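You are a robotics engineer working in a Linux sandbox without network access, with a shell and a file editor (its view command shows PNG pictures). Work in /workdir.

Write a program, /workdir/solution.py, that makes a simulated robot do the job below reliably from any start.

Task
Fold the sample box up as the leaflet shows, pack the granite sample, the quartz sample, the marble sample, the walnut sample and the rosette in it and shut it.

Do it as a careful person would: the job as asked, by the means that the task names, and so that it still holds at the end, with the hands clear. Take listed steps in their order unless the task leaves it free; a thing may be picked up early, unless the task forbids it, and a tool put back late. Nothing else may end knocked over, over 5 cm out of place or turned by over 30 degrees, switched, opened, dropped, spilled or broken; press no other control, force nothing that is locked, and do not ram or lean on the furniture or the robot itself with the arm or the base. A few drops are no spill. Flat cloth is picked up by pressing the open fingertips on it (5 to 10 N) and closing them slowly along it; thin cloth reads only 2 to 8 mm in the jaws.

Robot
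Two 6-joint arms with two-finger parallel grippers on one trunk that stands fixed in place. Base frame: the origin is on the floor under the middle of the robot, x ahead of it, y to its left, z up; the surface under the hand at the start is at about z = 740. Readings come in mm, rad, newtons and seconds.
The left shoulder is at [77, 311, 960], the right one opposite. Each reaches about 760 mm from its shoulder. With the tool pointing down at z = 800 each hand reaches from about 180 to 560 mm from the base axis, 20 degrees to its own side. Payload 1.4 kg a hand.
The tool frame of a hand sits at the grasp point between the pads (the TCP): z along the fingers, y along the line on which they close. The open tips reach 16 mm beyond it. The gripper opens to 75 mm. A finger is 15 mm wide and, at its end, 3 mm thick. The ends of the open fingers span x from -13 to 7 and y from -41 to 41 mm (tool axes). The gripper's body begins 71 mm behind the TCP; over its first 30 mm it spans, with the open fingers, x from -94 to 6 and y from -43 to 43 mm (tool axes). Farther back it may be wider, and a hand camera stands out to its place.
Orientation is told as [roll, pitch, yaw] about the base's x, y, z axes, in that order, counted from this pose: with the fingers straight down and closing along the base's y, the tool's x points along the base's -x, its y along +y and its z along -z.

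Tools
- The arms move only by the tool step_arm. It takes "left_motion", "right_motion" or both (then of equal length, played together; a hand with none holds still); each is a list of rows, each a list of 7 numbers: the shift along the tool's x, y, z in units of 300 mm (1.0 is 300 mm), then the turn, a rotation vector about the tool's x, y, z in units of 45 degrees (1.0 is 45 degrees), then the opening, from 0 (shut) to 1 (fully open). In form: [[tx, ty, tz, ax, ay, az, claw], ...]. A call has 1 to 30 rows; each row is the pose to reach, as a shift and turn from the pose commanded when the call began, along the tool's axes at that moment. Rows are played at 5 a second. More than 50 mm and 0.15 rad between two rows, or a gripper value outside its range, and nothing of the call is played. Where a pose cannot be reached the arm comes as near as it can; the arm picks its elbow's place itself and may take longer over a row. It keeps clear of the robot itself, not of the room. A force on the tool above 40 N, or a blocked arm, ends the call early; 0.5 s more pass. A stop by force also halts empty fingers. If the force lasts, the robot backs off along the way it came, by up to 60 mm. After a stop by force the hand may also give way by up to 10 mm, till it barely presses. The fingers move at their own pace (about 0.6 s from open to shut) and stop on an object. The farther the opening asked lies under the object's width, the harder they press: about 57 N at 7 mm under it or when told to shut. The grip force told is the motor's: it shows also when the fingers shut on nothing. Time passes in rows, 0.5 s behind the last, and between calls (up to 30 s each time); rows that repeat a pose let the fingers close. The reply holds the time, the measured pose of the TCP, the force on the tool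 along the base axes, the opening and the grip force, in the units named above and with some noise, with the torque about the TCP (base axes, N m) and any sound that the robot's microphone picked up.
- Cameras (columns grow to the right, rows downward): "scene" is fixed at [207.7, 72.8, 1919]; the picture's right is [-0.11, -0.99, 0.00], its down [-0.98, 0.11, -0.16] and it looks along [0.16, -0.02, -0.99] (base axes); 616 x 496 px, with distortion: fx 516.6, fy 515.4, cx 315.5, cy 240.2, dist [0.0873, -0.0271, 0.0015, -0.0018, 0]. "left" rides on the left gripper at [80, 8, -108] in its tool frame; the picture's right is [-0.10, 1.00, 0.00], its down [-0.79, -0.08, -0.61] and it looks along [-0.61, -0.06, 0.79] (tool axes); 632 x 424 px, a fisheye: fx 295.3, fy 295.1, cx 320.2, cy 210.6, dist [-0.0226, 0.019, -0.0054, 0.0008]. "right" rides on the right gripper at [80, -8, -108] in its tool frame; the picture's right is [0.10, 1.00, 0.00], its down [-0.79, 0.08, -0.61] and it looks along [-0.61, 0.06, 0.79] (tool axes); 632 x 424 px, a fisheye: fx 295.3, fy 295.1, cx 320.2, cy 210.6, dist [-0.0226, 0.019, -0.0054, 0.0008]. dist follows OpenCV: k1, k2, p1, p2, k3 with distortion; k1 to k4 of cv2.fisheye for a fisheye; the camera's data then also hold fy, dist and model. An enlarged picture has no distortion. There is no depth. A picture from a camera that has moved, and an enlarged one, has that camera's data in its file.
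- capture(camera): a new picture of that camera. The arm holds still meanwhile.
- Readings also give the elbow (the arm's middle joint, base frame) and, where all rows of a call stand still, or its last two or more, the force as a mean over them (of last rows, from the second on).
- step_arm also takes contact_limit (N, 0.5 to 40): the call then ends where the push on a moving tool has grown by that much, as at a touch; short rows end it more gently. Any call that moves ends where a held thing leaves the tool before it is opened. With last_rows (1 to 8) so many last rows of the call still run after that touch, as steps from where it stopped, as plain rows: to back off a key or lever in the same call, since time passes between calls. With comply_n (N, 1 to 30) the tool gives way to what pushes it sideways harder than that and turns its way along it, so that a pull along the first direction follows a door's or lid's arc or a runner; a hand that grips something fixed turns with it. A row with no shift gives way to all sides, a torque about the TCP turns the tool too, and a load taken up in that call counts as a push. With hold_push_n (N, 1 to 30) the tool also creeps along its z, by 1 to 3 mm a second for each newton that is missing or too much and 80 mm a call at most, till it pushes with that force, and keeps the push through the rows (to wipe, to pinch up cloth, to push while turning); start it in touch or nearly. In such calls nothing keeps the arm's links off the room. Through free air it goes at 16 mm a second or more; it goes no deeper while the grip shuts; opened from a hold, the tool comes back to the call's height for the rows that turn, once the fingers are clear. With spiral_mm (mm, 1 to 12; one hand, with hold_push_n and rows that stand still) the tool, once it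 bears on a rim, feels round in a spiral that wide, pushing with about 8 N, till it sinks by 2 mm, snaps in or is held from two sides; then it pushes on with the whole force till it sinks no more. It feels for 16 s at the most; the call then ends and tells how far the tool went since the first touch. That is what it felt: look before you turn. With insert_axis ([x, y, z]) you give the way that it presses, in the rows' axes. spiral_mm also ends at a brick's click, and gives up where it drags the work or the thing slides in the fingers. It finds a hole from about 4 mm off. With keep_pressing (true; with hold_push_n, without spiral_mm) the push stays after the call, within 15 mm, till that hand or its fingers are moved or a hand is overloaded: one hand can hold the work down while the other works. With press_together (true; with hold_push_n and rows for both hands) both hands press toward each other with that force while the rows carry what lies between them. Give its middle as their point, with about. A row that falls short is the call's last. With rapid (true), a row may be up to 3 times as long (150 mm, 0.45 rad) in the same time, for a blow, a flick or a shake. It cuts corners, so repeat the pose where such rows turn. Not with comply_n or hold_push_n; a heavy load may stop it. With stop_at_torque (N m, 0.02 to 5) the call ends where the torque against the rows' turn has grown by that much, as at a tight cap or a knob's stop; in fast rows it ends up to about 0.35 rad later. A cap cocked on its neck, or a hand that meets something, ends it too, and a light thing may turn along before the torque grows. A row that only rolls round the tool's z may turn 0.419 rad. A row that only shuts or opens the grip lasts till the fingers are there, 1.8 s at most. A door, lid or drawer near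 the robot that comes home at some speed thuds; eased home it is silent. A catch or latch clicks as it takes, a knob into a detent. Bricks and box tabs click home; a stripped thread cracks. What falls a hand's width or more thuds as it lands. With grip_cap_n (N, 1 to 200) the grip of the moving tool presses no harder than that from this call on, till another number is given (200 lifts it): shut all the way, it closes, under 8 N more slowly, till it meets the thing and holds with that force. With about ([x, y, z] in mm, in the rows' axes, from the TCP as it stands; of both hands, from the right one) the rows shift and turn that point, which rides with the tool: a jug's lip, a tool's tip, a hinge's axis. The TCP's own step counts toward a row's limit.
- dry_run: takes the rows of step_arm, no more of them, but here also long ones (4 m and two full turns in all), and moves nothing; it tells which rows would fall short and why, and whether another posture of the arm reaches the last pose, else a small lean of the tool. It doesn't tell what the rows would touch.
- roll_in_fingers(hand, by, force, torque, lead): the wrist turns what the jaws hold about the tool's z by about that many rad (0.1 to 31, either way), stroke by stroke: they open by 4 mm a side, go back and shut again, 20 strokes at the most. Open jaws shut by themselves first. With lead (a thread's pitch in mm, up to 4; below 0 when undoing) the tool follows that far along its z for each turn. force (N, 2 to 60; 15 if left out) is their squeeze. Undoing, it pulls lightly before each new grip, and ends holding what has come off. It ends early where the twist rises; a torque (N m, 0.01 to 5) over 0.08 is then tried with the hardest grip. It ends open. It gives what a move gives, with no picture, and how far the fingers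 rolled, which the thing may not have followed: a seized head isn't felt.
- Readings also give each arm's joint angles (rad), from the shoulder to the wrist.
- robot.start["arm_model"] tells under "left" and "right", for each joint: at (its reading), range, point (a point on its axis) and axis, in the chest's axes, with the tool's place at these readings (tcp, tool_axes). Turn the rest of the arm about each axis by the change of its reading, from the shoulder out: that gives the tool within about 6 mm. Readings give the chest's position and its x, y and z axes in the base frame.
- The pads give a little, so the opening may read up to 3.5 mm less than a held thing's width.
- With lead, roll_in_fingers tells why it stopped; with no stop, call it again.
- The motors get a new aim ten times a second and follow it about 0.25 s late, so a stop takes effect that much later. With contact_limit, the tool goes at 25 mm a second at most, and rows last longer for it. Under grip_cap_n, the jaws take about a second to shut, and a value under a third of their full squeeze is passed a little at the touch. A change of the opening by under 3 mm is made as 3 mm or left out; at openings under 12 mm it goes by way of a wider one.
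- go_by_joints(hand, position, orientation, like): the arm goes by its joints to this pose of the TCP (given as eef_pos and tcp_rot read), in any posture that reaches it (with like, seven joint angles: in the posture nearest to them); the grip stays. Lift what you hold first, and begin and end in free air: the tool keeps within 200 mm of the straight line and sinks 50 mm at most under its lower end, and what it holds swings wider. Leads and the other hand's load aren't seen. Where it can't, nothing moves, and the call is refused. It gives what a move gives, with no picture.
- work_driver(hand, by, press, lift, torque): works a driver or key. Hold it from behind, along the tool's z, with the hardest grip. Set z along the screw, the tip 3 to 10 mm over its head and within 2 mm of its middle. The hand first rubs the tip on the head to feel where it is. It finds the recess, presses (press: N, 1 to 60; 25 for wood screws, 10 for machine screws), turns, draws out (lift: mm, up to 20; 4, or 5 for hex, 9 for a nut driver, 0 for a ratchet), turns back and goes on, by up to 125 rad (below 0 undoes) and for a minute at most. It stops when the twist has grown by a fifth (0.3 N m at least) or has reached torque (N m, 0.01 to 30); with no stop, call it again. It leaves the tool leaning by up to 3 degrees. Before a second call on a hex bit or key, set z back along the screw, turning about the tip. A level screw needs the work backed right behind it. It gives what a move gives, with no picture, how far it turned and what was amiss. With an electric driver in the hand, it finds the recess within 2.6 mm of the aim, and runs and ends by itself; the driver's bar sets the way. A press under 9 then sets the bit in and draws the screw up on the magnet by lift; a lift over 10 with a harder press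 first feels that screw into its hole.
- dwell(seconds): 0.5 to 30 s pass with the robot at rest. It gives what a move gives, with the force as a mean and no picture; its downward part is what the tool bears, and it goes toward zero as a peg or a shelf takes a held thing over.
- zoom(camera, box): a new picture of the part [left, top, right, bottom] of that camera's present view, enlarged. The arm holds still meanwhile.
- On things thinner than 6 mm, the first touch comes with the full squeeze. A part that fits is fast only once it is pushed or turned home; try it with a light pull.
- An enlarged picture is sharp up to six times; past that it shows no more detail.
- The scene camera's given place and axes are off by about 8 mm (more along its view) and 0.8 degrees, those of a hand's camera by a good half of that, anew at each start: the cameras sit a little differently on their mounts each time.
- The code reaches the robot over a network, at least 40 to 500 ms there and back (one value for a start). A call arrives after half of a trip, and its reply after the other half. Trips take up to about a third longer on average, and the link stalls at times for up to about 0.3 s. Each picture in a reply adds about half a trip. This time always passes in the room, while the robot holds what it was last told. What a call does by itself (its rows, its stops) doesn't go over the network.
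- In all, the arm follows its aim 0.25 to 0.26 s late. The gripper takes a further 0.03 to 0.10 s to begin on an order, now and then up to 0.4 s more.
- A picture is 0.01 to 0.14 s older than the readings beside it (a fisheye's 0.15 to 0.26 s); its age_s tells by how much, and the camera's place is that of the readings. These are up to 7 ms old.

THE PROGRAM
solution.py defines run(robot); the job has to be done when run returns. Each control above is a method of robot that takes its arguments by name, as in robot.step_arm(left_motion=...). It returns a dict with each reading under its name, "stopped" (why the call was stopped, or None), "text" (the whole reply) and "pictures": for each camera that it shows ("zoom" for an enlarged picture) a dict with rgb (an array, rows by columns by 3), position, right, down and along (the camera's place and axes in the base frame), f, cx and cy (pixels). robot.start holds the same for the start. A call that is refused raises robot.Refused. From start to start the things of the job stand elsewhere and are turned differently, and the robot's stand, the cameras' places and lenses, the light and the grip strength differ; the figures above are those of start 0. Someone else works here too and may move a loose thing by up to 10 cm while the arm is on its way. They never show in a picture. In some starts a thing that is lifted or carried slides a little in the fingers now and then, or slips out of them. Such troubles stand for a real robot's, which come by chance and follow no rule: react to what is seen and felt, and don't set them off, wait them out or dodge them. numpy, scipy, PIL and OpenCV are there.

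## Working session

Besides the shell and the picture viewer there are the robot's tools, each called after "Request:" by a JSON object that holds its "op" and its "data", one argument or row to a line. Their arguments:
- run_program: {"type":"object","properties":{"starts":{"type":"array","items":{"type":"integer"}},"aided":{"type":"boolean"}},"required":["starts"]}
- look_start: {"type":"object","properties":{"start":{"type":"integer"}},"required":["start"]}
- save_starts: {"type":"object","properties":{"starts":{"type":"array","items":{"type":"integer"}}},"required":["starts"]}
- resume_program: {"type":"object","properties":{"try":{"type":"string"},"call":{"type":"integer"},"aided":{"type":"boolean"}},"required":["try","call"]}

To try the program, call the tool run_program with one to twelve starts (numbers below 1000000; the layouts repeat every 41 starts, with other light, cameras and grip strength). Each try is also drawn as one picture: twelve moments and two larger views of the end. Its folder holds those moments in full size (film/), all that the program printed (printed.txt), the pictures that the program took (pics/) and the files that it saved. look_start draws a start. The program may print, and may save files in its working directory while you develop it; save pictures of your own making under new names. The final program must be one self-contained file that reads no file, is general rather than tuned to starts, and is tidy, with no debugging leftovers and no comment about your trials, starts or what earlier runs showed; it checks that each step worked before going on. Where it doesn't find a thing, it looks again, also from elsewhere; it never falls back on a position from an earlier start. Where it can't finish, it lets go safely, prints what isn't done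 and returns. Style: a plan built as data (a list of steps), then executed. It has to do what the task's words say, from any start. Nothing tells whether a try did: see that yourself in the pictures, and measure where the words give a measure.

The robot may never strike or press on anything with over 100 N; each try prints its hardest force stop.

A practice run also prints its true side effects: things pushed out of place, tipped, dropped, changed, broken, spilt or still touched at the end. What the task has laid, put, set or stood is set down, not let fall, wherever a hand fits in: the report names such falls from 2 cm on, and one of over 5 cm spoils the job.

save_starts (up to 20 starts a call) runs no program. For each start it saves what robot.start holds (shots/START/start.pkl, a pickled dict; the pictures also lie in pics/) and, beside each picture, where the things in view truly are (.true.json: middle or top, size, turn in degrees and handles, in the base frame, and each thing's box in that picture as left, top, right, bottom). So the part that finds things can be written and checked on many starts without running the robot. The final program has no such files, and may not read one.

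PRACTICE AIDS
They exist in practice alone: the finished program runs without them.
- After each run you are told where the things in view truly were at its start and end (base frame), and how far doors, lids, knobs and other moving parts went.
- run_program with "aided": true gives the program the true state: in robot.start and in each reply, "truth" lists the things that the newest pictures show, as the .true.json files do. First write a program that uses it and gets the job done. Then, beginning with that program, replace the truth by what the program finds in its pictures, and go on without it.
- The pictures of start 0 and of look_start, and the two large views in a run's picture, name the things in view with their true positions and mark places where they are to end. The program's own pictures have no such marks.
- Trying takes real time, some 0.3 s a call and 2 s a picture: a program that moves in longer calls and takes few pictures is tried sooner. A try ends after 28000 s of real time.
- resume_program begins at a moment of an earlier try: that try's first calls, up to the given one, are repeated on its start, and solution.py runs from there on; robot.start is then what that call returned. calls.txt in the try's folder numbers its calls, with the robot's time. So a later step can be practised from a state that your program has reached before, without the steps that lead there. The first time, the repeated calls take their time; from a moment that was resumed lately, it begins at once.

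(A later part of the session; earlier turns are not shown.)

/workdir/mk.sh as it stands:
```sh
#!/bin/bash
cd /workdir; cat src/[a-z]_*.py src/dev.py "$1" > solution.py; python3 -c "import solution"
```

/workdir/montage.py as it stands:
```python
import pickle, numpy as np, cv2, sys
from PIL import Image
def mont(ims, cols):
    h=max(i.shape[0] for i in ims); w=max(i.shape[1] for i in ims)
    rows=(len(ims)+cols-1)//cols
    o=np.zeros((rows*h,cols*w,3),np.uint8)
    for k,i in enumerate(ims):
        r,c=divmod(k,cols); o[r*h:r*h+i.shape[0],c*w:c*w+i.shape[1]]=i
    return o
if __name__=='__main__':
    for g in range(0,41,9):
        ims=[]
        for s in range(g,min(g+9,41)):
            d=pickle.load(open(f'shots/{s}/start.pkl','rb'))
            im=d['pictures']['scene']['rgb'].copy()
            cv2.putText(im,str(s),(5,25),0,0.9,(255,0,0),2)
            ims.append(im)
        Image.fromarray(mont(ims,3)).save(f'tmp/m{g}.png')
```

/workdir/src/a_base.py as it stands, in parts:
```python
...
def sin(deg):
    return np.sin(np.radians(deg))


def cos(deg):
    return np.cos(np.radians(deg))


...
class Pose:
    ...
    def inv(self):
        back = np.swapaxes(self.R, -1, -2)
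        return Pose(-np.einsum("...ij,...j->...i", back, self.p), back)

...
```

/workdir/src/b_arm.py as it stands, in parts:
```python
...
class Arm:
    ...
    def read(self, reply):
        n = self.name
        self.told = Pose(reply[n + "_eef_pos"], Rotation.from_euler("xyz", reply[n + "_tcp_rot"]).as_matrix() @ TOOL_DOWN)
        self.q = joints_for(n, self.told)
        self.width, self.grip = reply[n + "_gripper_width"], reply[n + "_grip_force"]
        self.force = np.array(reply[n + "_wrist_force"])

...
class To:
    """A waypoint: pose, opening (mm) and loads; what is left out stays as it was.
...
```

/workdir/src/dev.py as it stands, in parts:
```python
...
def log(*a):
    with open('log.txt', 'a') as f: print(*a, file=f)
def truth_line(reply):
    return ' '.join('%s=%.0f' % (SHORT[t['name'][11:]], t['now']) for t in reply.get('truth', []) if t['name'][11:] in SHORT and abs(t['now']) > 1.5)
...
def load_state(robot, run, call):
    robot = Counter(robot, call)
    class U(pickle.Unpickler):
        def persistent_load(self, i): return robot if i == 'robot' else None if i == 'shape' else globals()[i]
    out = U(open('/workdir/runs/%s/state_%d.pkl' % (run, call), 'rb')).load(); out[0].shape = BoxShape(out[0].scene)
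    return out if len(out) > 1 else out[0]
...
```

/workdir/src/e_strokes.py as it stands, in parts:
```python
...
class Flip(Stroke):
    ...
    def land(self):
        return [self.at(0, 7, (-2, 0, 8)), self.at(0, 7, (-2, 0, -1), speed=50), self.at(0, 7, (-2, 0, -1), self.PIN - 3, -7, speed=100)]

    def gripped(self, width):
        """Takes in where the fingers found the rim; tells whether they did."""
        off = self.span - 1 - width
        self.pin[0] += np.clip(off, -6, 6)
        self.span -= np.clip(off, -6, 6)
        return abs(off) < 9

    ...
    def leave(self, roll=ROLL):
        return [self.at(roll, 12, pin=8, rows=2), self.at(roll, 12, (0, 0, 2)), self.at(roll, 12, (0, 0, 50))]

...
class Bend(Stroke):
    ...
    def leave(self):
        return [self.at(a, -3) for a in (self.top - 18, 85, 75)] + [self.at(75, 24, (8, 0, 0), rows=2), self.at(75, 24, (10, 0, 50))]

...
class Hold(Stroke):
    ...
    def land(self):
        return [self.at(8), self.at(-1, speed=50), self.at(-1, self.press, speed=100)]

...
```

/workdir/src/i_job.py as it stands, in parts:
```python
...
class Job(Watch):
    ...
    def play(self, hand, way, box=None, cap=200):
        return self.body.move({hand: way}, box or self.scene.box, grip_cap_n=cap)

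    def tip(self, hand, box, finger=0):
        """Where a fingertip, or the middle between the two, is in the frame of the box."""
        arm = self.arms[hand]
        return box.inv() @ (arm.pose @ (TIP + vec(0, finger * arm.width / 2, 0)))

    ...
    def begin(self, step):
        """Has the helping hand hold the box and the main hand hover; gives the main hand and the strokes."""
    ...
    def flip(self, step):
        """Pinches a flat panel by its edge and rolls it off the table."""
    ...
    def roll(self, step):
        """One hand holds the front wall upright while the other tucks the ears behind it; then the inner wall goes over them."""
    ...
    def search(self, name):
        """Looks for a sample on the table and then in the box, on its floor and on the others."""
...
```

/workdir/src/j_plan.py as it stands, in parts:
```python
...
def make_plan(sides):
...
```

```bash
cd /workdir; cat > exp/e59.py <<'E'
def run(robot):
    k = int(open('/workdir/tmp/k').read()); open('/workdir/tmp/k', 'w').write(str(k + 1))
    job = load_state(robot, '102_start46', 110); plan = make_plan(['right', 'left']); step = plan[2]; job.coming = plan[3:]
    back, squeeze, pin, n = [(0, 17, 24, 6), (8, 17, 24, 6), (14, 14, 24, 6)][k]
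    hand, (flip,) = job.begin(step); a = job.arms[hand]
    flip.pin[0] -= back; flip.span += back; flip.PIN = pin
    def show(t):
        r = robot.zoom(camera=hand, box=[320 - 130, 150, 320 + 130, 324]); F = job.scene.box.inv() @ a.pose
        print(t, 'tips', job.tip(hand, job.scene.box, 1), job.tip(hand, job.scene.box, -1), 'w %.1f g %.0f F' % (a.width, a.grip), job.scene.box.R.T @ a.force, truth_line(r))
    job.play(hand, flip.land()); job.play(hand, [To(gap=0)], cap=squeeze); show('grip'); flip.gripped(a.width)
    for i in range(1, n + 1):
        job.play(hand, flip.roll((i - 1) * 34 / n, i * 34 / n)[1:], cap=squeeze + i % 2); show('%.0f' % (i * 34 / n))
    job.play(hand, flip.leave()); show('left')
E
echo 0 > tmp/k; ./mk.sh exp/e59.py
```

```text
(no output)
```

Request:
{"op": "resume_program", "data": {
  "try": "102_start46",
  "call": 110,
  "aided": true
}}

```text
start 46: the program ran to its end; ended at 243 s after 19 calls; force stops 0; side effects: none; picture: runs/106_start46/film.png
truly, at the start (base frame, mm): sample box middle [390.0, -84.0, 741.0], turned -159.0 degrees; granite sample middle [388.0, 289.0, 750.0], turned -128.0 degrees; sample box inside top [390.0, -85.0, 743.0], turned -159.0 degrees; quartz sample middle [313.0, 206.0, 750.0], turned 4.0 degrees; marble sample middle [395.0, 395.0, 750.0], turned 118.0 degrees; walnut sample middle [420.0, 172.0, 749.0], turned 88.0 degrees; rosette middle [540.0, 123.0, 750.0], turned 7.0 degrees; sample box right front ear middle [238.0, -26.0, 741.0], turned to -0.0 degrees (shut 90.0, open 0.0); sample box right side middle [275.0, -126.0, 741.0], turned to 0.0 degrees (shut 90.0, open 0.0); sample box front wall middle [352.0, 17.0, 741.0], turned to -0.0 degrees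 (shut 90.0, open 0.0); sample box wall top middle [342.0, 44.0, 741.0], turned to -0.0 degrees (shut 90.0, open 0.0); sample box inner wall middle [332.0, 70.0, 741.0], turned to -0.0 degrees (shut 90.0, open 0.0); sample box right back ear middle [313.0, -226.0, 741.0], turned to 0.0 degrees (shut 90.0, open 0.0); sample box back wall middle [427.0, -184.0, 741.0], turned to -0.0 degrees (shut 90.0, open 0.0); sample box left front ear middle [466.0, 60.0, 741.0], turned to -0.0 degrees (shut 90.0, open 0.0); sample box left side middle [504.0, -41.0, 741.0], turned to 0.0 degrees (shut 90.0, open 0.0)
truly, at the end (base frame, mm): sample box middle [374.0, -359.0, 742.0], turned -131.0 degrees; granite sample middle [388.0, 289.0, 750.0], turned -128.0 degrees; sample box inside top [375.0, -360.0, 743.0], turned -131.0 degrees; quartz sample middle [313.0, 206.0, 750.0], turned 4.0 degrees; marble sample middle [395.0, 395.0, 750.0], turned 118.0 degrees; walnut sample middle [420.0, 172.0, 749.0], turned 88.0 degrees; rosette middle [540.0, 123.0, 750.0], turned 7.0 degrees; sample box left side middle [454.0, -267.0, 743.0], turned to 3.3 degrees (shut 90.0, open 0.0); sample box left front ear middle [372.0, -197.0, 743.0], turned to 0.0 degrees (shut 90.0, open 0.0); sample box left back ear middle [535.0, -336.0, 743.0], turned to 0.4 degrees (shut 90.0, open 0.0); sample box front wall middle [293.0, -290.0, 742.0], turned to 0.0 degrees (shut 90.0, open 0.0); sample box back wall middle [456.0, -429.0, 741.0], turned to -0.0 degrees (shut 90.0, open 0.0); sample box wall top middle [271.0, -271.0, 742.0], turned to -0.0 degrees (shut 90.0, open 0.0); sample box inner wall middle [249.0, -252.0, 742.0], turned to 0.0 degrees (shut 90.0, open 0.0); sample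 box right side middle [306.0, -439.0, 766.0], turned to 69.6 degrees (shut 90.0, open 0.0); sample box left lid wing middle [608.0, -413.0, 742.0], turned to 0.3 degrees (shut 90.0, open 0.0)
truly, parts that move: sample box right front ear turns from 90 (shut) to 0 (open) degrees: -0 at the start, -0 to -0 on the way, -0 at the end; sample box right side turns from 90 (shut) to 0 (open) degrees: 0 at the start, 0 to 69.8 on the way, 69.6 at the end; sample box front wall turns from 90 (shut) to 0 (open) degrees: -0 at the start, -0 to -0 on the way, 0 at the end; sample box wall top turns from 90 (shut) to 0 (open) degrees: -0 at the start, -0 to -0 on the way, -0 at the end; sample box inner wall turns from 90 (shut) to 0 (open) degrees: -0 at the start, -0 to -0 on the way, 0 at the end; sample box right back ear turns from 90 (shut) to 0 (open) degrees: 0 at the start, 0 to 0 on the way, 0 at the end; sample box back wall turns from 90 (shut) to 0 (open) degrees: -0 at the start, -0 to -0 on the way, -0 at the end; sample box left front ear turns from 90 (shut) to 0 (open) degrees: -0 at the start, -0 to -0 on the way, 0 at the end
grip tips [-148.3   -0.6   -4. ] [-96.8  -0.7  -1.1] w 51.6 g 14 F [-1.2  1.5 20.1] LS=3 RS=70
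6 tips [-147.6    0.2    1.9] [-96.3   0.   -0.9] w 51.4 g 15 F [ 0.2 -0.5 21.2] LS=10 RS=70
11 tips [-146.1    0.4    6.8] [-95.6   0.2  -0.8] w 51.1 g 14 F [-1.8  2.3 20.9] LS=16 RS=70
17 tips [-136.6   -1.3    8.9] [-98.1  -1.2  -0.9] w 39.8 g 0 F [-0.9  0.4 18.2] LS=2 RS=70
23 tips [-121.6   -6.6    6.3] [-100.6   -6.5   -0.7] w 22.1 g 0 F [ 3.7  3.1 22.3] LS=2 RS=70
28 tips [-103.2   -6.8   -0.8] [-103.2   -6.8   -0.8] w 0.0 g 39 F [ 1.9  0.2 13. ] LS=3 RS=70
34 tips [-102.7   -6.6   -0.7] [-102.7   -6.6   -0.7] w 0.0 g 39 F [ 1.   4.5 15.3] LS=3 RS=70
left tips [-152.5   -0.4   88.5] [-96.8  -0.2  54.9] w 65.0 g 0 F [-0.9  1.9 -1.9] LS=3 RS=70
```

Request:
{"op": "resume_program", "data": {
  "try": "102_start46",
  "call": 110,
  "aided": true
}}

```text
start 46: the program ran to its end; ended at 245 s after 19 calls; force stops 0; side effects: none; picture: runs/107_start46/film.png
truly, at the start (base frame, mm): sample box middle [390.0, -84.0, 741.0], turned -159.0 degrees; granite sample middle [388.0, 289.0, 750.0], turned -128.0 degrees; sample box inside top [390.0, -85.0, 743.0], turned -159.0 degrees; quartz sample middle [313.0, 206.0, 750.0], turned 4.0 degrees; marble sample middle [395.0, 395.0, 750.0], turned 118.0 degrees; walnut sample middle [420.0, 172.0, 749.0], turned 88.0 degrees; rosette middle [540.0, 123.0, 750.0], turned 7.0 degrees; sample box right front ear middle [238.0, -26.0, 741.0], turned to -0.0 degrees (shut 90.0, open 0.0); sample box right side middle [275.0, -126.0, 741.0], turned to 0.0 degrees (shut 90.0, open 0.0); sample box front wall middle [352.0, 17.0, 741.0], turned to -0.0 degrees (shut 90.0, open 0.0); sample box wall top middle [342.0, 44.0, 741.0], turned to -0.0 degrees (shut 90.0, open 0.0); sample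 box inner wall middle [332.0, 70.0, 741.0], turned to -0.0 degrees (shut 90.0, open 0.0); sample box right back ear middle [313.0, -226.0, 741.0], turned to 0.0 degrees (shut 90.0, open 0.0); sample box back wall middle [427.0, -184.0, 741.0], turned to -0.0 degrees (shut 90.0, open 0.0); sample box left front ear middle [466.0, 60.0, 741.0], turned to -0.0 degrees (shut 90.0, open 0.0); sample box left side middle [504.0, -41.0, 741.0], turned to 0.0 degrees (shut 90.0, open 0.0)
truly, at the end (base frame, mm): sample box middle [375.0, -356.0, 741.0], turned -131.0 degrees; granite sample middle [388.0, 289.0, 750.0], turned -128.0 degrees; sample box inside top [376.0, -357.0, 743.0], turned -131.0 degrees; quartz sample middle [313.0, 206.0, 750.0], turned 4.0 degrees; marble sample middle [395.0, 395.0, 750.0], turned 118.0 degrees; walnut sample middle [420.0, 172.0, 749.0], turned 88.0 degrees; rosette middle [540.0, 123.0, 750.0], turned 7.0 degrees; sample box left side middle [455.0, -263.0, 743.0], turned to 4.4 degrees (shut 90.0, open 0.0); sample box left front ear middle [374.0, -193.0, 743.0], turned to -0.0 degrees (shut 90.0, open 0.0); sample box left back ear middle [535.0, -334.0, 744.0], turned to 0.4 degrees (shut 90.0, open 0.0); sample box front wall middle [294.0, -286.0, 742.0], turned to 0.0 degrees (shut 90.0, open 0.0); sample box back wall middle [456.0, -426.0, 742.0], turned to 0.0 degrees (shut 90.0, open 0.0); sample box wall top middle [272.0, -267.0, 742.0], turned to -0.0 degrees (shut 90.0, open 0.0); sample box inner wall middle [251.0, -248.0, 742.0], turned to 0.0 degrees (shut 90.0, open 0.0); sample box right side middle [306.0, -435.0, 766.0], turned to 69.6 degrees (shut 90.0, open 0.0); sample box left lid wing middle [609.0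, -411.0, 742.0], turned to 0.3 degrees (shut 90.0, open 0.0)
truly, parts that move: sample box right front ear turns from 90 (shut) to 0 (open) degrees: -0 at the start, -0 to -0 on the way, -0 at the end; sample box right side turns from 90 (shut) to 0 (open) degrees: 0 at the start, 0 to 69.8 on the way, 69.6 at the end; sample box front wall turns from 90 (shut) to 0 (open) degrees: -0 at the start, -0 to 0.1 on the way, 0 at the end; sample box wall top turns from 90 (shut) to 0 (open) degrees: -0 at the start, -0 to -0 on the way, -0 at the end; sample box inner wall turns from 90 (shut) to 0 (open) degrees: -0 at the start, -0 to -0 on the way, 0 at the end; sample box right back ear turns from 90 (shut) to 0 (open) degrees: 0 at the start, 0 to 0 on the way, 0 at the end; sample box back wall turns from 90 (shut) to 0 (open) degrees: -0 at the start, -0 to -0 on the way, 0 at the end; sample box left front ear turns from 90 (shut) to 0 (open) degrees: -0 at the start, -0 to -0 on the way, -0 at the end
grip tips [-148.     0.2   -4.4] [-88.    0.3  -1.3] w 60.1 g 15 F [-1.4  1.1 21.5] LS=3 RS=70
6 tips [-148.1   -0.4    2.6] [-88.4  -0.2  -0.9] w 59.8 g 15 F [-0.4  1.4 21.8] LS=11 RS=70
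11 tips [-146.9   -0.     8.5] [-87.9   0.2  -0.7] w 59.7 g 14 F [-1.4  2.6 21.4] LS=15 RS=70
17 tips [-119.4   -0.8    5.7] [-93.7  -0.7  -0.3] w 26.4 g 0 F [ 1.7 -1.6 18. ] LS=4 RS=70
23 tips [-102.3   -0.9    1.6] [-97.3  -0.9   0. ] w 5.2 g 0 F [ 1.9  3.  17.1] LS=4 RS=70
28 tips [-98.8  -1.1  -0.3] [-98.8  -1.1  -0.3] w 0.0 g 17 F [ 0.5  3.2 13.2] LS=4 RS=70
34 tips [-98.2  -1.2  -0.4] [-98.2  -1.2  -0.4] w 0.0 g 17 F [ 0.8  4.3 13.9] LS=4 RS=70
left tips [-151.6   -1.3   94. ] [-89.6  -1.2  55.9] w 72.8 g 0 F [-0.4 -0.4 -1.5] LS=4 RS=70
```

Request:
{"op": "resume_program", "data": {
  "try": "102_start46",
  "call": 110,
  "aided": true
}}

```text
start 46: the program ran to its end; ended at 243 s after 19 calls; force stops 0; side effects: none; picture: runs/108_start46/film.png
truly, at the start (base frame, mm): sample box middle [390.0, -84.0, 741.0], turned -159.0 degrees; granite sample middle [388.0, 289.0, 750.0], turned -128.0 degrees; sample box inside top [390.0, -85.0, 743.0], turned -159.0 degrees; quartz sample middle [313.0, 206.0, 750.0], turned 4.0 degrees; marble sample middle [395.0, 395.0, 750.0], turned 118.0 degrees; walnut sample middle [420.0, 172.0, 749.0], turned 88.0 degrees; rosette middle [540.0, 123.0, 750.0], turned 7.0 degrees; sample box right front ear middle [238.0, -26.0, 741.0], turned to -0.0 degrees (shut 90.0, open 0.0); sample box right side middle [275.0, -126.0, 741.0], turned to 0.0 degrees (shut 90.0, open 0.0); sample box front wall middle [352.0, 17.0, 741.0], turned to -0.0 degrees (shut 90.0, open 0.0); sample box wall top middle [342.0, 44.0, 741.0], turned to -0.0 degrees (shut 90.0, open 0.0); sample box inner wall middle [332.0, 70.0, 741.0], turned to -0.0 degrees (shut 90.0, open 0.0); sample box right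 back ear middle [313.0, -226.0, 741.0], turned to 0.0 degrees (shut 90.0, open 0.0); sample box back wall middle [427.0, -184.0, 741.0], turned to -0.0 degrees (shut 90.0, open 0.0); sample box left front ear middle [466.0, 60.0, 741.0], turned to -0.0 degrees (shut 90.0, open 0.0); sample box left side middle [504.0, -41.0, 741.0], turned to 0.0 degrees (shut 90.0, open 0.0)
truly, at the end (base frame, mm): sample box middle [374.0, -357.0, 742.0], turned -131.0 degrees; granite sample middle [388.0, 289.0, 750.0], turned -128.0 degrees; sample box inside top [375.0, -359.0, 743.0], turned -131.0 degrees; quartz sample middle [313.0, 206.0, 750.0], turned 4.0 degrees; marble sample middle [395.0, 395.0, 750.0], turned 118.0 degrees; walnut sample middle [420.0, 172.0, 749.0], turned 88.0 degrees; rosette middle [540.0, 123.0, 750.0], turned 7.0 degrees; sample box left side middle [454.0, -265.0, 744.0], turned to 6.3 degrees (shut 90.0, open 0.0); sample box left front ear middle [373.0, -195.0, 744.0], turned to 0.0 degrees (shut 90.0, open 0.0); sample box left back ear middle [535.0, -336.0, 745.0], turned to 0.4 degrees (shut 90.0, open 0.0); sample box front wall middle [293.0, -287.0, 742.0], turned to 0.0 degrees (shut 90.0, open 0.0); sample box back wall middle [455.0, -428.0, 742.0], turned to -0.0 degrees (shut 90.0, open 0.0); sample box wall top middle [271.0, -268.0, 742.0], turned to -0.0 degrees (shut 90.0, open 0.0); sample box inner wall middle [250.0, -249.0, 742.0], turned to 0.0 degrees (shut 90.0, open 0.0); sample box right side middle [305.0, -437.0, 766.0], turned to 69.6 degrees (shut 90.0, open 0.0); sample box left lid wing middle [608.0, -413.0, 742.0], turned to 0.3 degrees (shut 90.0, open 0.0)
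truly, parts that move: sample box right front ear turns from 90 (shut) to 0 (open) degrees: -0 at the start, -0 to -0 on the way, -0 at the end; sample box right side turns from 90 (shut) to 0 (open) degrees: 0 at the start, 0 to 69.8 on the way, 69.6 at the end; sample box front wall turns from 90 (shut) to 0 (open) degrees: -0 at the start, -0 to -0 on the way, 0 at the end; sample box wall top turns from 90 (shut) to 0 (open) degrees: -0 at the start, -0 to -0 on the way, -0 at the end; sample box inner wall turns from 90 (shut) to 0 (open) degrees: -0 at the start, -0 to -0 on the way, 0 at the end; sample box right back ear turns from 90 (shut) to 0 (open) degrees: 0 at the start, 0 to 0 on the way, 0 at the end; sample box back wall turns from 90 (shut) to 0 (open) degrees: -0 at the start, -0 to -0 on the way, -0 at the end; sample box left front ear turns from 90 (shut) to 0 (open) degrees: -0 at the start, -0 to -0 on the way, 0 at the end
grip tips [-148.8   -0.1   -4.3] [-82.4  -0.1  -1.2] w 66.5 g 14 F [-1.5  1.4 21.3] LS=3 RS=70
6 tips [-148.2    0.6    3.4] [-82.2   0.4  -0.5] w 66.1 g 12 F [-2.6  3.1 20.7] LS=11 RS=70
11 tips [-147.1    0.1    9.3] [-82.    0.2  -0.4] w 65.8 g 10 F [-0.9  1.8 20.1] LS=16 RS=70
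17 tips [-144.     0.2   15.6] [-81.8   0.2  -0.4] w 64.2 g 9 F [ 0.9 -0.7 19.8] LS=6 RS=70
23 tips [-128.4   -0.8   14.6] [-86.2  -0.7  -0.2] w 44.7 g 0 F [ 0.9 -0.9 18.9] LS=6 RS=70
28 tips [-111.4   -0.6    9.7] [-89.4  -0.4   0. ] w 24.1 g 0 F [ 1.1  4.4 15.2] LS=6 RS=70
34 tips [-95.9  -1.5   1.9] [-92.3  -1.4   0. ] w 4.0 g 0 F [ 2.5 -1.4 12.7] LS=6 RS=70
left tips [-148.4   -0.4   95.9] [-84.5  -0.1  56.7] w 75.0 g 0 F [-0.8 -0.2 -0.9] LS=6 RS=70
```

```bash
cd /workdir; ls runs/106_start46/pics runs/108_start46/pics; cat runs/106_start46/calls.txt | tail -20 | cut -c1-150; cat show.py | head -20
```

```text
runs/106_start46/pics:
137_right.json
137_right.png
139_right.json
139_right.png
142_zoom.json
142_zoom.png
145_zoom.json
145_zoom.png
147_zoom.json
147_zoom.png
149_zoom.json
149_zoom.png
151_zoom.json
151_zoom.png
153_zoom.json
153_zoom.png
155_zoom.json
155_zoom.png
157_zoom.json
157_zoom.png

runs/108_start46/pics:
137_right.json
137_right.png
139_right.json
139_right.png
142_zoom.json
142_zoom.png
145_zoom.json
145_zoom.png
147_zoom.json
147_zoom.png
149_zoom.json
149_zoom.png
151_zoom.json
151_zoom.png
153_zoom.json
153_zoom.png
155_zoom.json
155_zoom.png
157_zoom.json
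157_zoom.png
110 222.5 s capture
111 225.1 s step_arm
112 225.3 s capture
113 228.2 s step_arm
114 233.8 s step_arm
115 234.0 s zoom
116 235.4 s step_arm
117 235.5 s zoom
118 236.4 s step_arm
119 236.6 s zoom
120 238.0 s step_arm
121 238.1 s zoom
122 239.0 s step_arm
123 239.1 s zoom
124 240.2 s step_arm
125 240.3 s zoom
126 241.2 s step_arm
127 241.3 s zoom
128 243.1 s step_arm
129 243.2 s zoom
import sys,glob,os
from montage import *
run=glob.glob(f'runs/{sys.argv[1]}*')[0]; cols=int(sys.argv[2]); scale=float(sys.argv[3])
allp=sorted(glob.glob(f'{run}/pics/*.png'))
calls=[l.split()[0] for l in open(f'{run}/calls.txt') if l.split()[-1] in ('capture','zoom')]
name=dict(zip(allp[::-1],calls[::-1])); by={c:f for f,c in name.items()}
a=sys.argv[4:]
if a and a[0].isdigit(): fs=[by[n] for n in a]
elif a and a[0][0]=='-': fs=allp[int(a[0]):]
elif a: fs=sorted(glob.glob(f'{run}/'+a[0]))
else: fs=[f for f in allp if not os.path.basename(f).startswith('000')]
ims=[]
for f in fs:
    im=cv2.resize(np.array(Image.open(f).convert('RGB')),None,fx=scale,fy=scale,interpolation=cv2.INTER_AREA)
    cv2.putText(im,name.get(f,os.path.basename(f)[:-4]),(3,16),0,0.55,(255,0,0),2); ims.append(im)
Image.fromarray(mont(ims,cols)).save('tmp/a.png'); print(len(ims))
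```

```bash
cd /workdir; python3 show.py 108 2 1.0 115 117 119 121
```

```text
4
```

View /workdir/tmp/a.png

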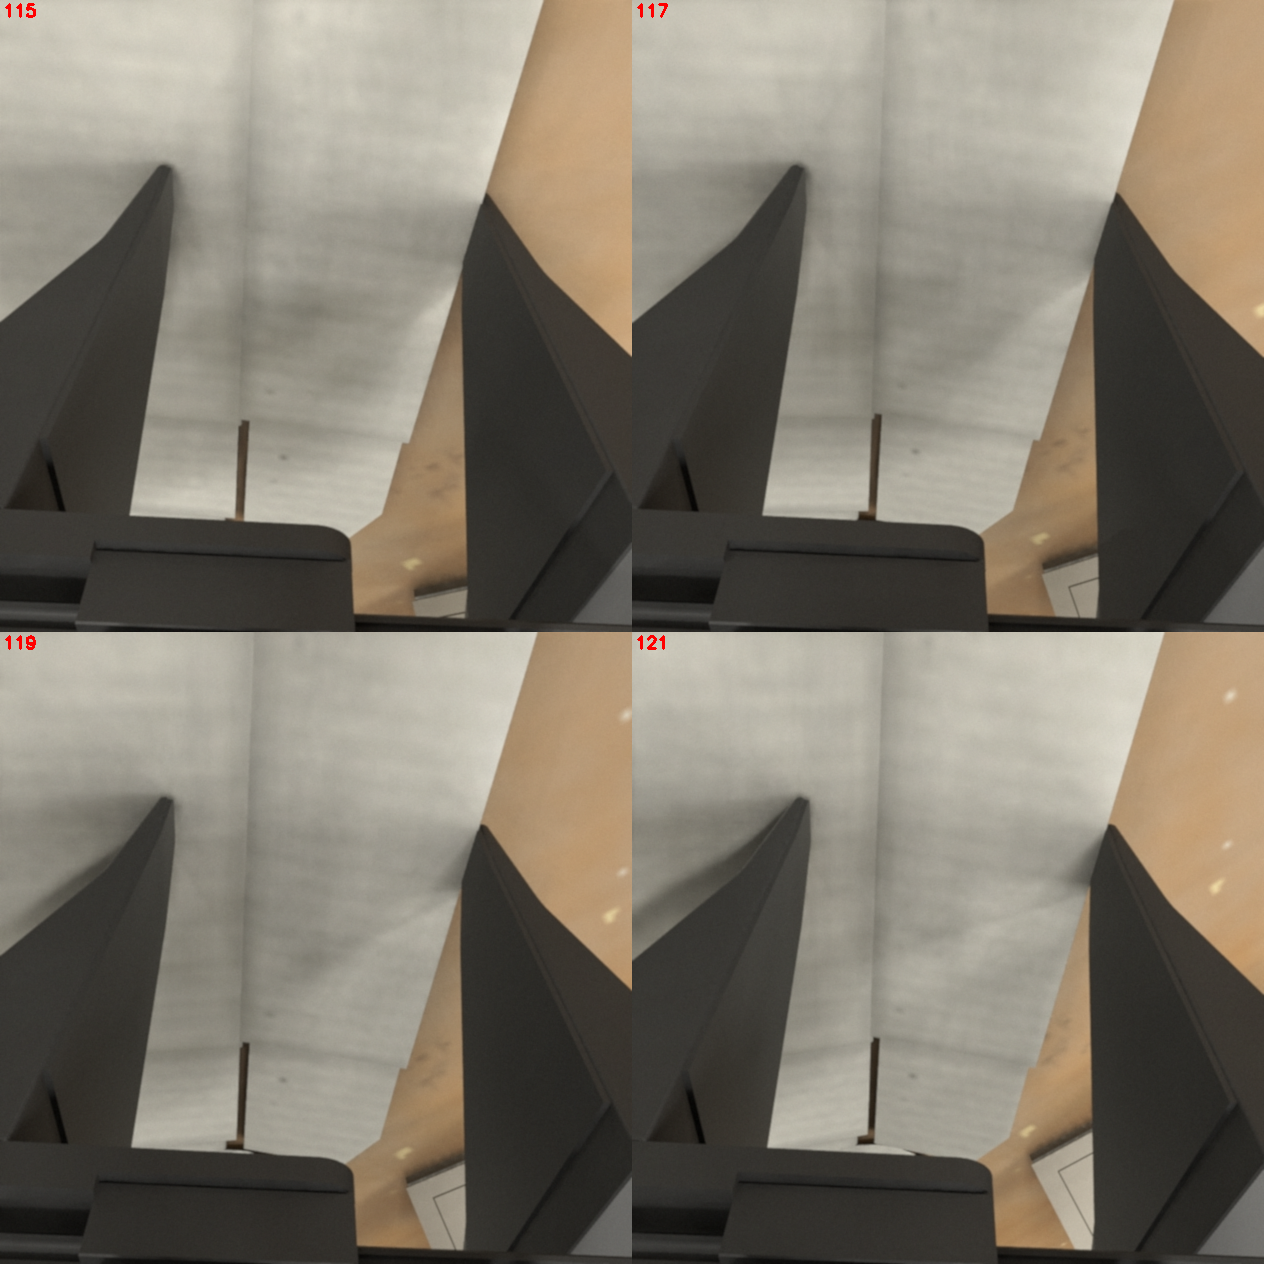

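```bash
cd /workdir; cat > tmp/st2.py <<'E'
import re, glob, sys, numpy as np
rows = []
for f in sorted(sum((glob.glob('/workdir/runs/%s_start*/log.txt' % r) for r in sys.argv[1:]), [])):
    A, title, cur = {}, '', None
    for l in open(f):
        m = re.match(r'\[\d+ .*\] step (\d+) (.*)', l)
        if m: title = m[2]
        m = re.match(r'  begin (.) (Bend|Flip)\((.*?)\)', l)
        if m: cur = (m[1], m[2], dict(kv.split('=') for kv in m[3].split(',')))
        m = re.match(r'  #\d+ inspect x\d box \[(.*?)\] err (\S+) (.*)', l)
        if m and cur:
            key = 'IW' if 'inner' in title else 'FLAP' if 'flap' in title else ('R' if 'right' in title else 'L') + ('W' if 'wing' in title else 'S')
            mm = re.search(r'\b%s=(-?\d+)(\((-?\d+))?' % key, m[3]); a = float(mm[3] or mm[1]); b = A.get(key, 0); A[key] = a
            x, y, yaw = map(float, m[1].split()); P, o = {'RS': ((120, 0), 0), 'LS': ((-120, 0), 180), 'IW': ((0, -165), 270), 'FLAP': ((0, 305), 90), 'RW': ((112, 225), 0), 'LW': ((-112, 225), 180)}[key]
            c, s = np.cos(np.radians(yaw)), np.sin(np.radians(yaw)); p = np.array([x + c * P[0] - s * P[1], y + s * P[0] + c * P[1]])
            d = p - (60, 300 if cur[0] == 'l' else -300); az = np.degrees(np.arctan2(d[1], d[0]))
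            rel = (yaw + o - az + 180) % 360 - 180
            if cur[1] == 'Flip' and b < 5: rows.append((key[-1] if key != 'IW' else 'I', round(rel), f.split('/')[-2][9:], cur[0], cur[2]['side'], cur[2]['tilt'], round(np.hypot(*d)), round(a)))
            cur = None
for k in 'SWPI':
    print(k, ' | '.join('%d %s%s s%s t%s r%d:%d' % r[1:] for r in sorted(rows) if r[0] == k))
E
python3 tmp/st2.py 100 101 102
```

```text
S -150 61r s-1 t0 r229:11 | -149 61r s-1 t0 r232:7 | -148 44r s-1 t0 r227:11 | -147 45r s-1 t0 r254:11 | -146 49r s-1 t0 r287:12 | -140 49r s-1 t0 r295:11 | -104 52l s-1 t15 r470:10 | -39 48r s-1 t0 r470:13 | -38 44r s-1 t0 r440:2 | -38 44r s-1 t0 r440:3 | -38 44r s-1 t0 r443:4 | -37 44r s-1 t0 r442:12 | -37 44r s-1 t0 r443:3 | -35 61r s-1 t0 r381:0 | -35 61r s-1 t0 r382:1 | -35 61r s-1 t0 r382:2 | -35 61r s-1 t0 r385:7 | -34 47r s-1 t0 r479:11 | -34 61r s-1 t0 r388:5 | -33 47r s-1 t0 r479:2 | -15 60r s1 t0 r405:11 | -15 60r s1 t0 r406:12 | -15 60r s1 t0 r409:3 | -10 59r s1 t0 r472:6 | -6 39r s1 t0 r442:3 | -6 39r s1 t0 r443:12 | -4 43r s1 t0 r456:7 | -2 41r s1 t0 r473:11 | 17 43r s1 t0 r476:12 | 17 84r s1 t0 r473:5 | 20 59r s1 t0 r430:0 | 20 59r s1 t0 r433:3 | 20 64r s1 t0 r420:9 | 21 59r s1 t0 r431:6 | 22 42r s1 t0 r441:13 | 34 79r s1 t0 r432:12 | 35 79r s1 t0 r430:0 | 43 52r s1 t0 r410:12 | 44 45r s1 t0 r393:9 | 44 46r s1 t0 r389:3 | 44 46r s1 t0 r392:2 | 44 46r s1 t0 r394:0 | 44 46r s1 t0 r394:4 | 44 46r s1 t0 r396:0 | 45 46r s1 t0 r390:3 | 45 46r s1 t0 r390:4 | 60 50l s1 t0 r487:12 | 98 74r s1 t15 r518:8 | 113 48r s1 t0 r323:10 | 121 47r s1 t0 r309:6 | 139 79r s1 t15 r380:9 | 140 59r s-1 t-15 r407:10 | 141 59r s-1 t-15 r407:12 | 143 60r s1 t-15 r182:10 | 145 60r s1 t-15 r183:13 | 149 42r s1 t0 r301:11 | 153 50r s-1 t0 r282:12 | 158 84r s-1 t-15 r347:10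 | 159 43r s-1 t-15 r345:9 | 159 43r s-1 t-15 r345:10 | 161 39r s-1 t0 r289:10 | 162 46r s1 t0 r280:12 | 173 51r s1 t0 r288:12 | 176 64r s-1 t0 r282:10
W -161 61r s-1 t0 r219:13 | -154 59r s-1 t0 r250:12 | -153 60r s-1 t0 r208:13 | -148 61r s-1 t0 r263:12 | -145 48r s-1 t0 r292:12 | -140 43r s-1 t15 r351:12 | -138 39r s-1 t0 r273:8 | -138 59r s-1 t0 r280:12 | -138 60r s-1 t0 r273:14 | -138 79r s-1 t15 r345:10 | -137 42r s-1 t0 r264:12 | -137 44r s-1 t0 r247:13 | -130 47r s-1 t0 r315:12 | -129 84r s-1 t15 r372:11 | -128 45r s-1 t0 r297:12 | -114 64r s-1 t0 r395:10 | -97 43r s-1 t0 r274:12 | -94 49r s-1 t0 r297:13 | -10 52r s1 t0 r457:11 | -8 48r s1 t0 r392:12 | -8 48r s1 t0 r394:4 | 3 50r s1 t0 r450:13 | 8 60r s1 t0 r419:13 | 8 79r s1 t0 r445:11 | 9 43r s1 t0 r457:12 | 11 61r s1 t0 r449:10 | 13 47r s1 t0 r406:11 | 14 47r s1 t0 r411:3 | 14 59r s1 t0 r460:11 | 15 60r s1 t0 r444:12 | 17 84r s1 t0 r461:11 | 22 64r s1 t0 r382:4 | 22 64r s1 t0 r382:10 | 23 39r s1 t0 r461:13 | 23 44r s1 t0 r449:12 | 23 61r s1 t0 r416:12 | 24 42r s1 t0 r458:13 | 24 59r s1 t0 r469:12 | 24 59r s1 t0 r471:4 | 31 45r s1 t0 r477:12 | 45 43r s1 t0 r381:12 | 49 49r s1 t0 r396:13 | 56 52l s1 t0 r428:12 | 180 50r s-1 t0 r209:12
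P -92 52r s-1 t0 r329:12 | -86 48r s-1 t0 r263:12 | -85 43r s-1 t0 r314:12 | -71 49r s-1 t0 r403:10 | -68 79r s-1 t0 r345:13 | -65 50r s-1 t0 r426:12 | -64 61r s-1 t0 r352:6 | -62 59r s-1 t0 r371:9 | -59 47r s-1 t0 r314:11 | -57 84r s-1 t0 r388:11 | -56 61r s-1 t0 r405:12 | -51 59r s-1 t0 r394:12 | -50 60r s-1 t0 r417:12 | -49 42r s-1 t0 r395:12 | -49 44r s-1 t0 r392:12 | -47 64r s-1 t0 r315:12 | -42 45r s-1 t0 r443:11 | -42 60r s-1 t0 r445:13
I -62 52r s-1 t0 r431:10 | 43 60r s1 t0 r452:9 | 54 59r s1 t0 r425:8 | 55 42r s1 t0 r372:9 | 56 39r s1 t0 r378:10 | 58 59r s1 t0 r378:10 | 59 43r s1 t0 r386:10 | 59 45r s1 t0 r342:8 | 59 48r s1 t0 r414:9 | 65 47r s1 t0 r349:14 | 66 43r s1 t0 r415:10 | 68 79r s1 t0 r403:10 | 75 84r s1 t0 r356:10 | 80 61r s1 t0 r320:9 | 80 61r s1 t0 r346:10 | 81 44r s1 t0 r316:10 | 81 60r s1 t0 r322:10 | 83 64r s1 t0 r277:10 | 84 50r s1 t0 r329:10 | 89 49r s1 t0 r361:11
```

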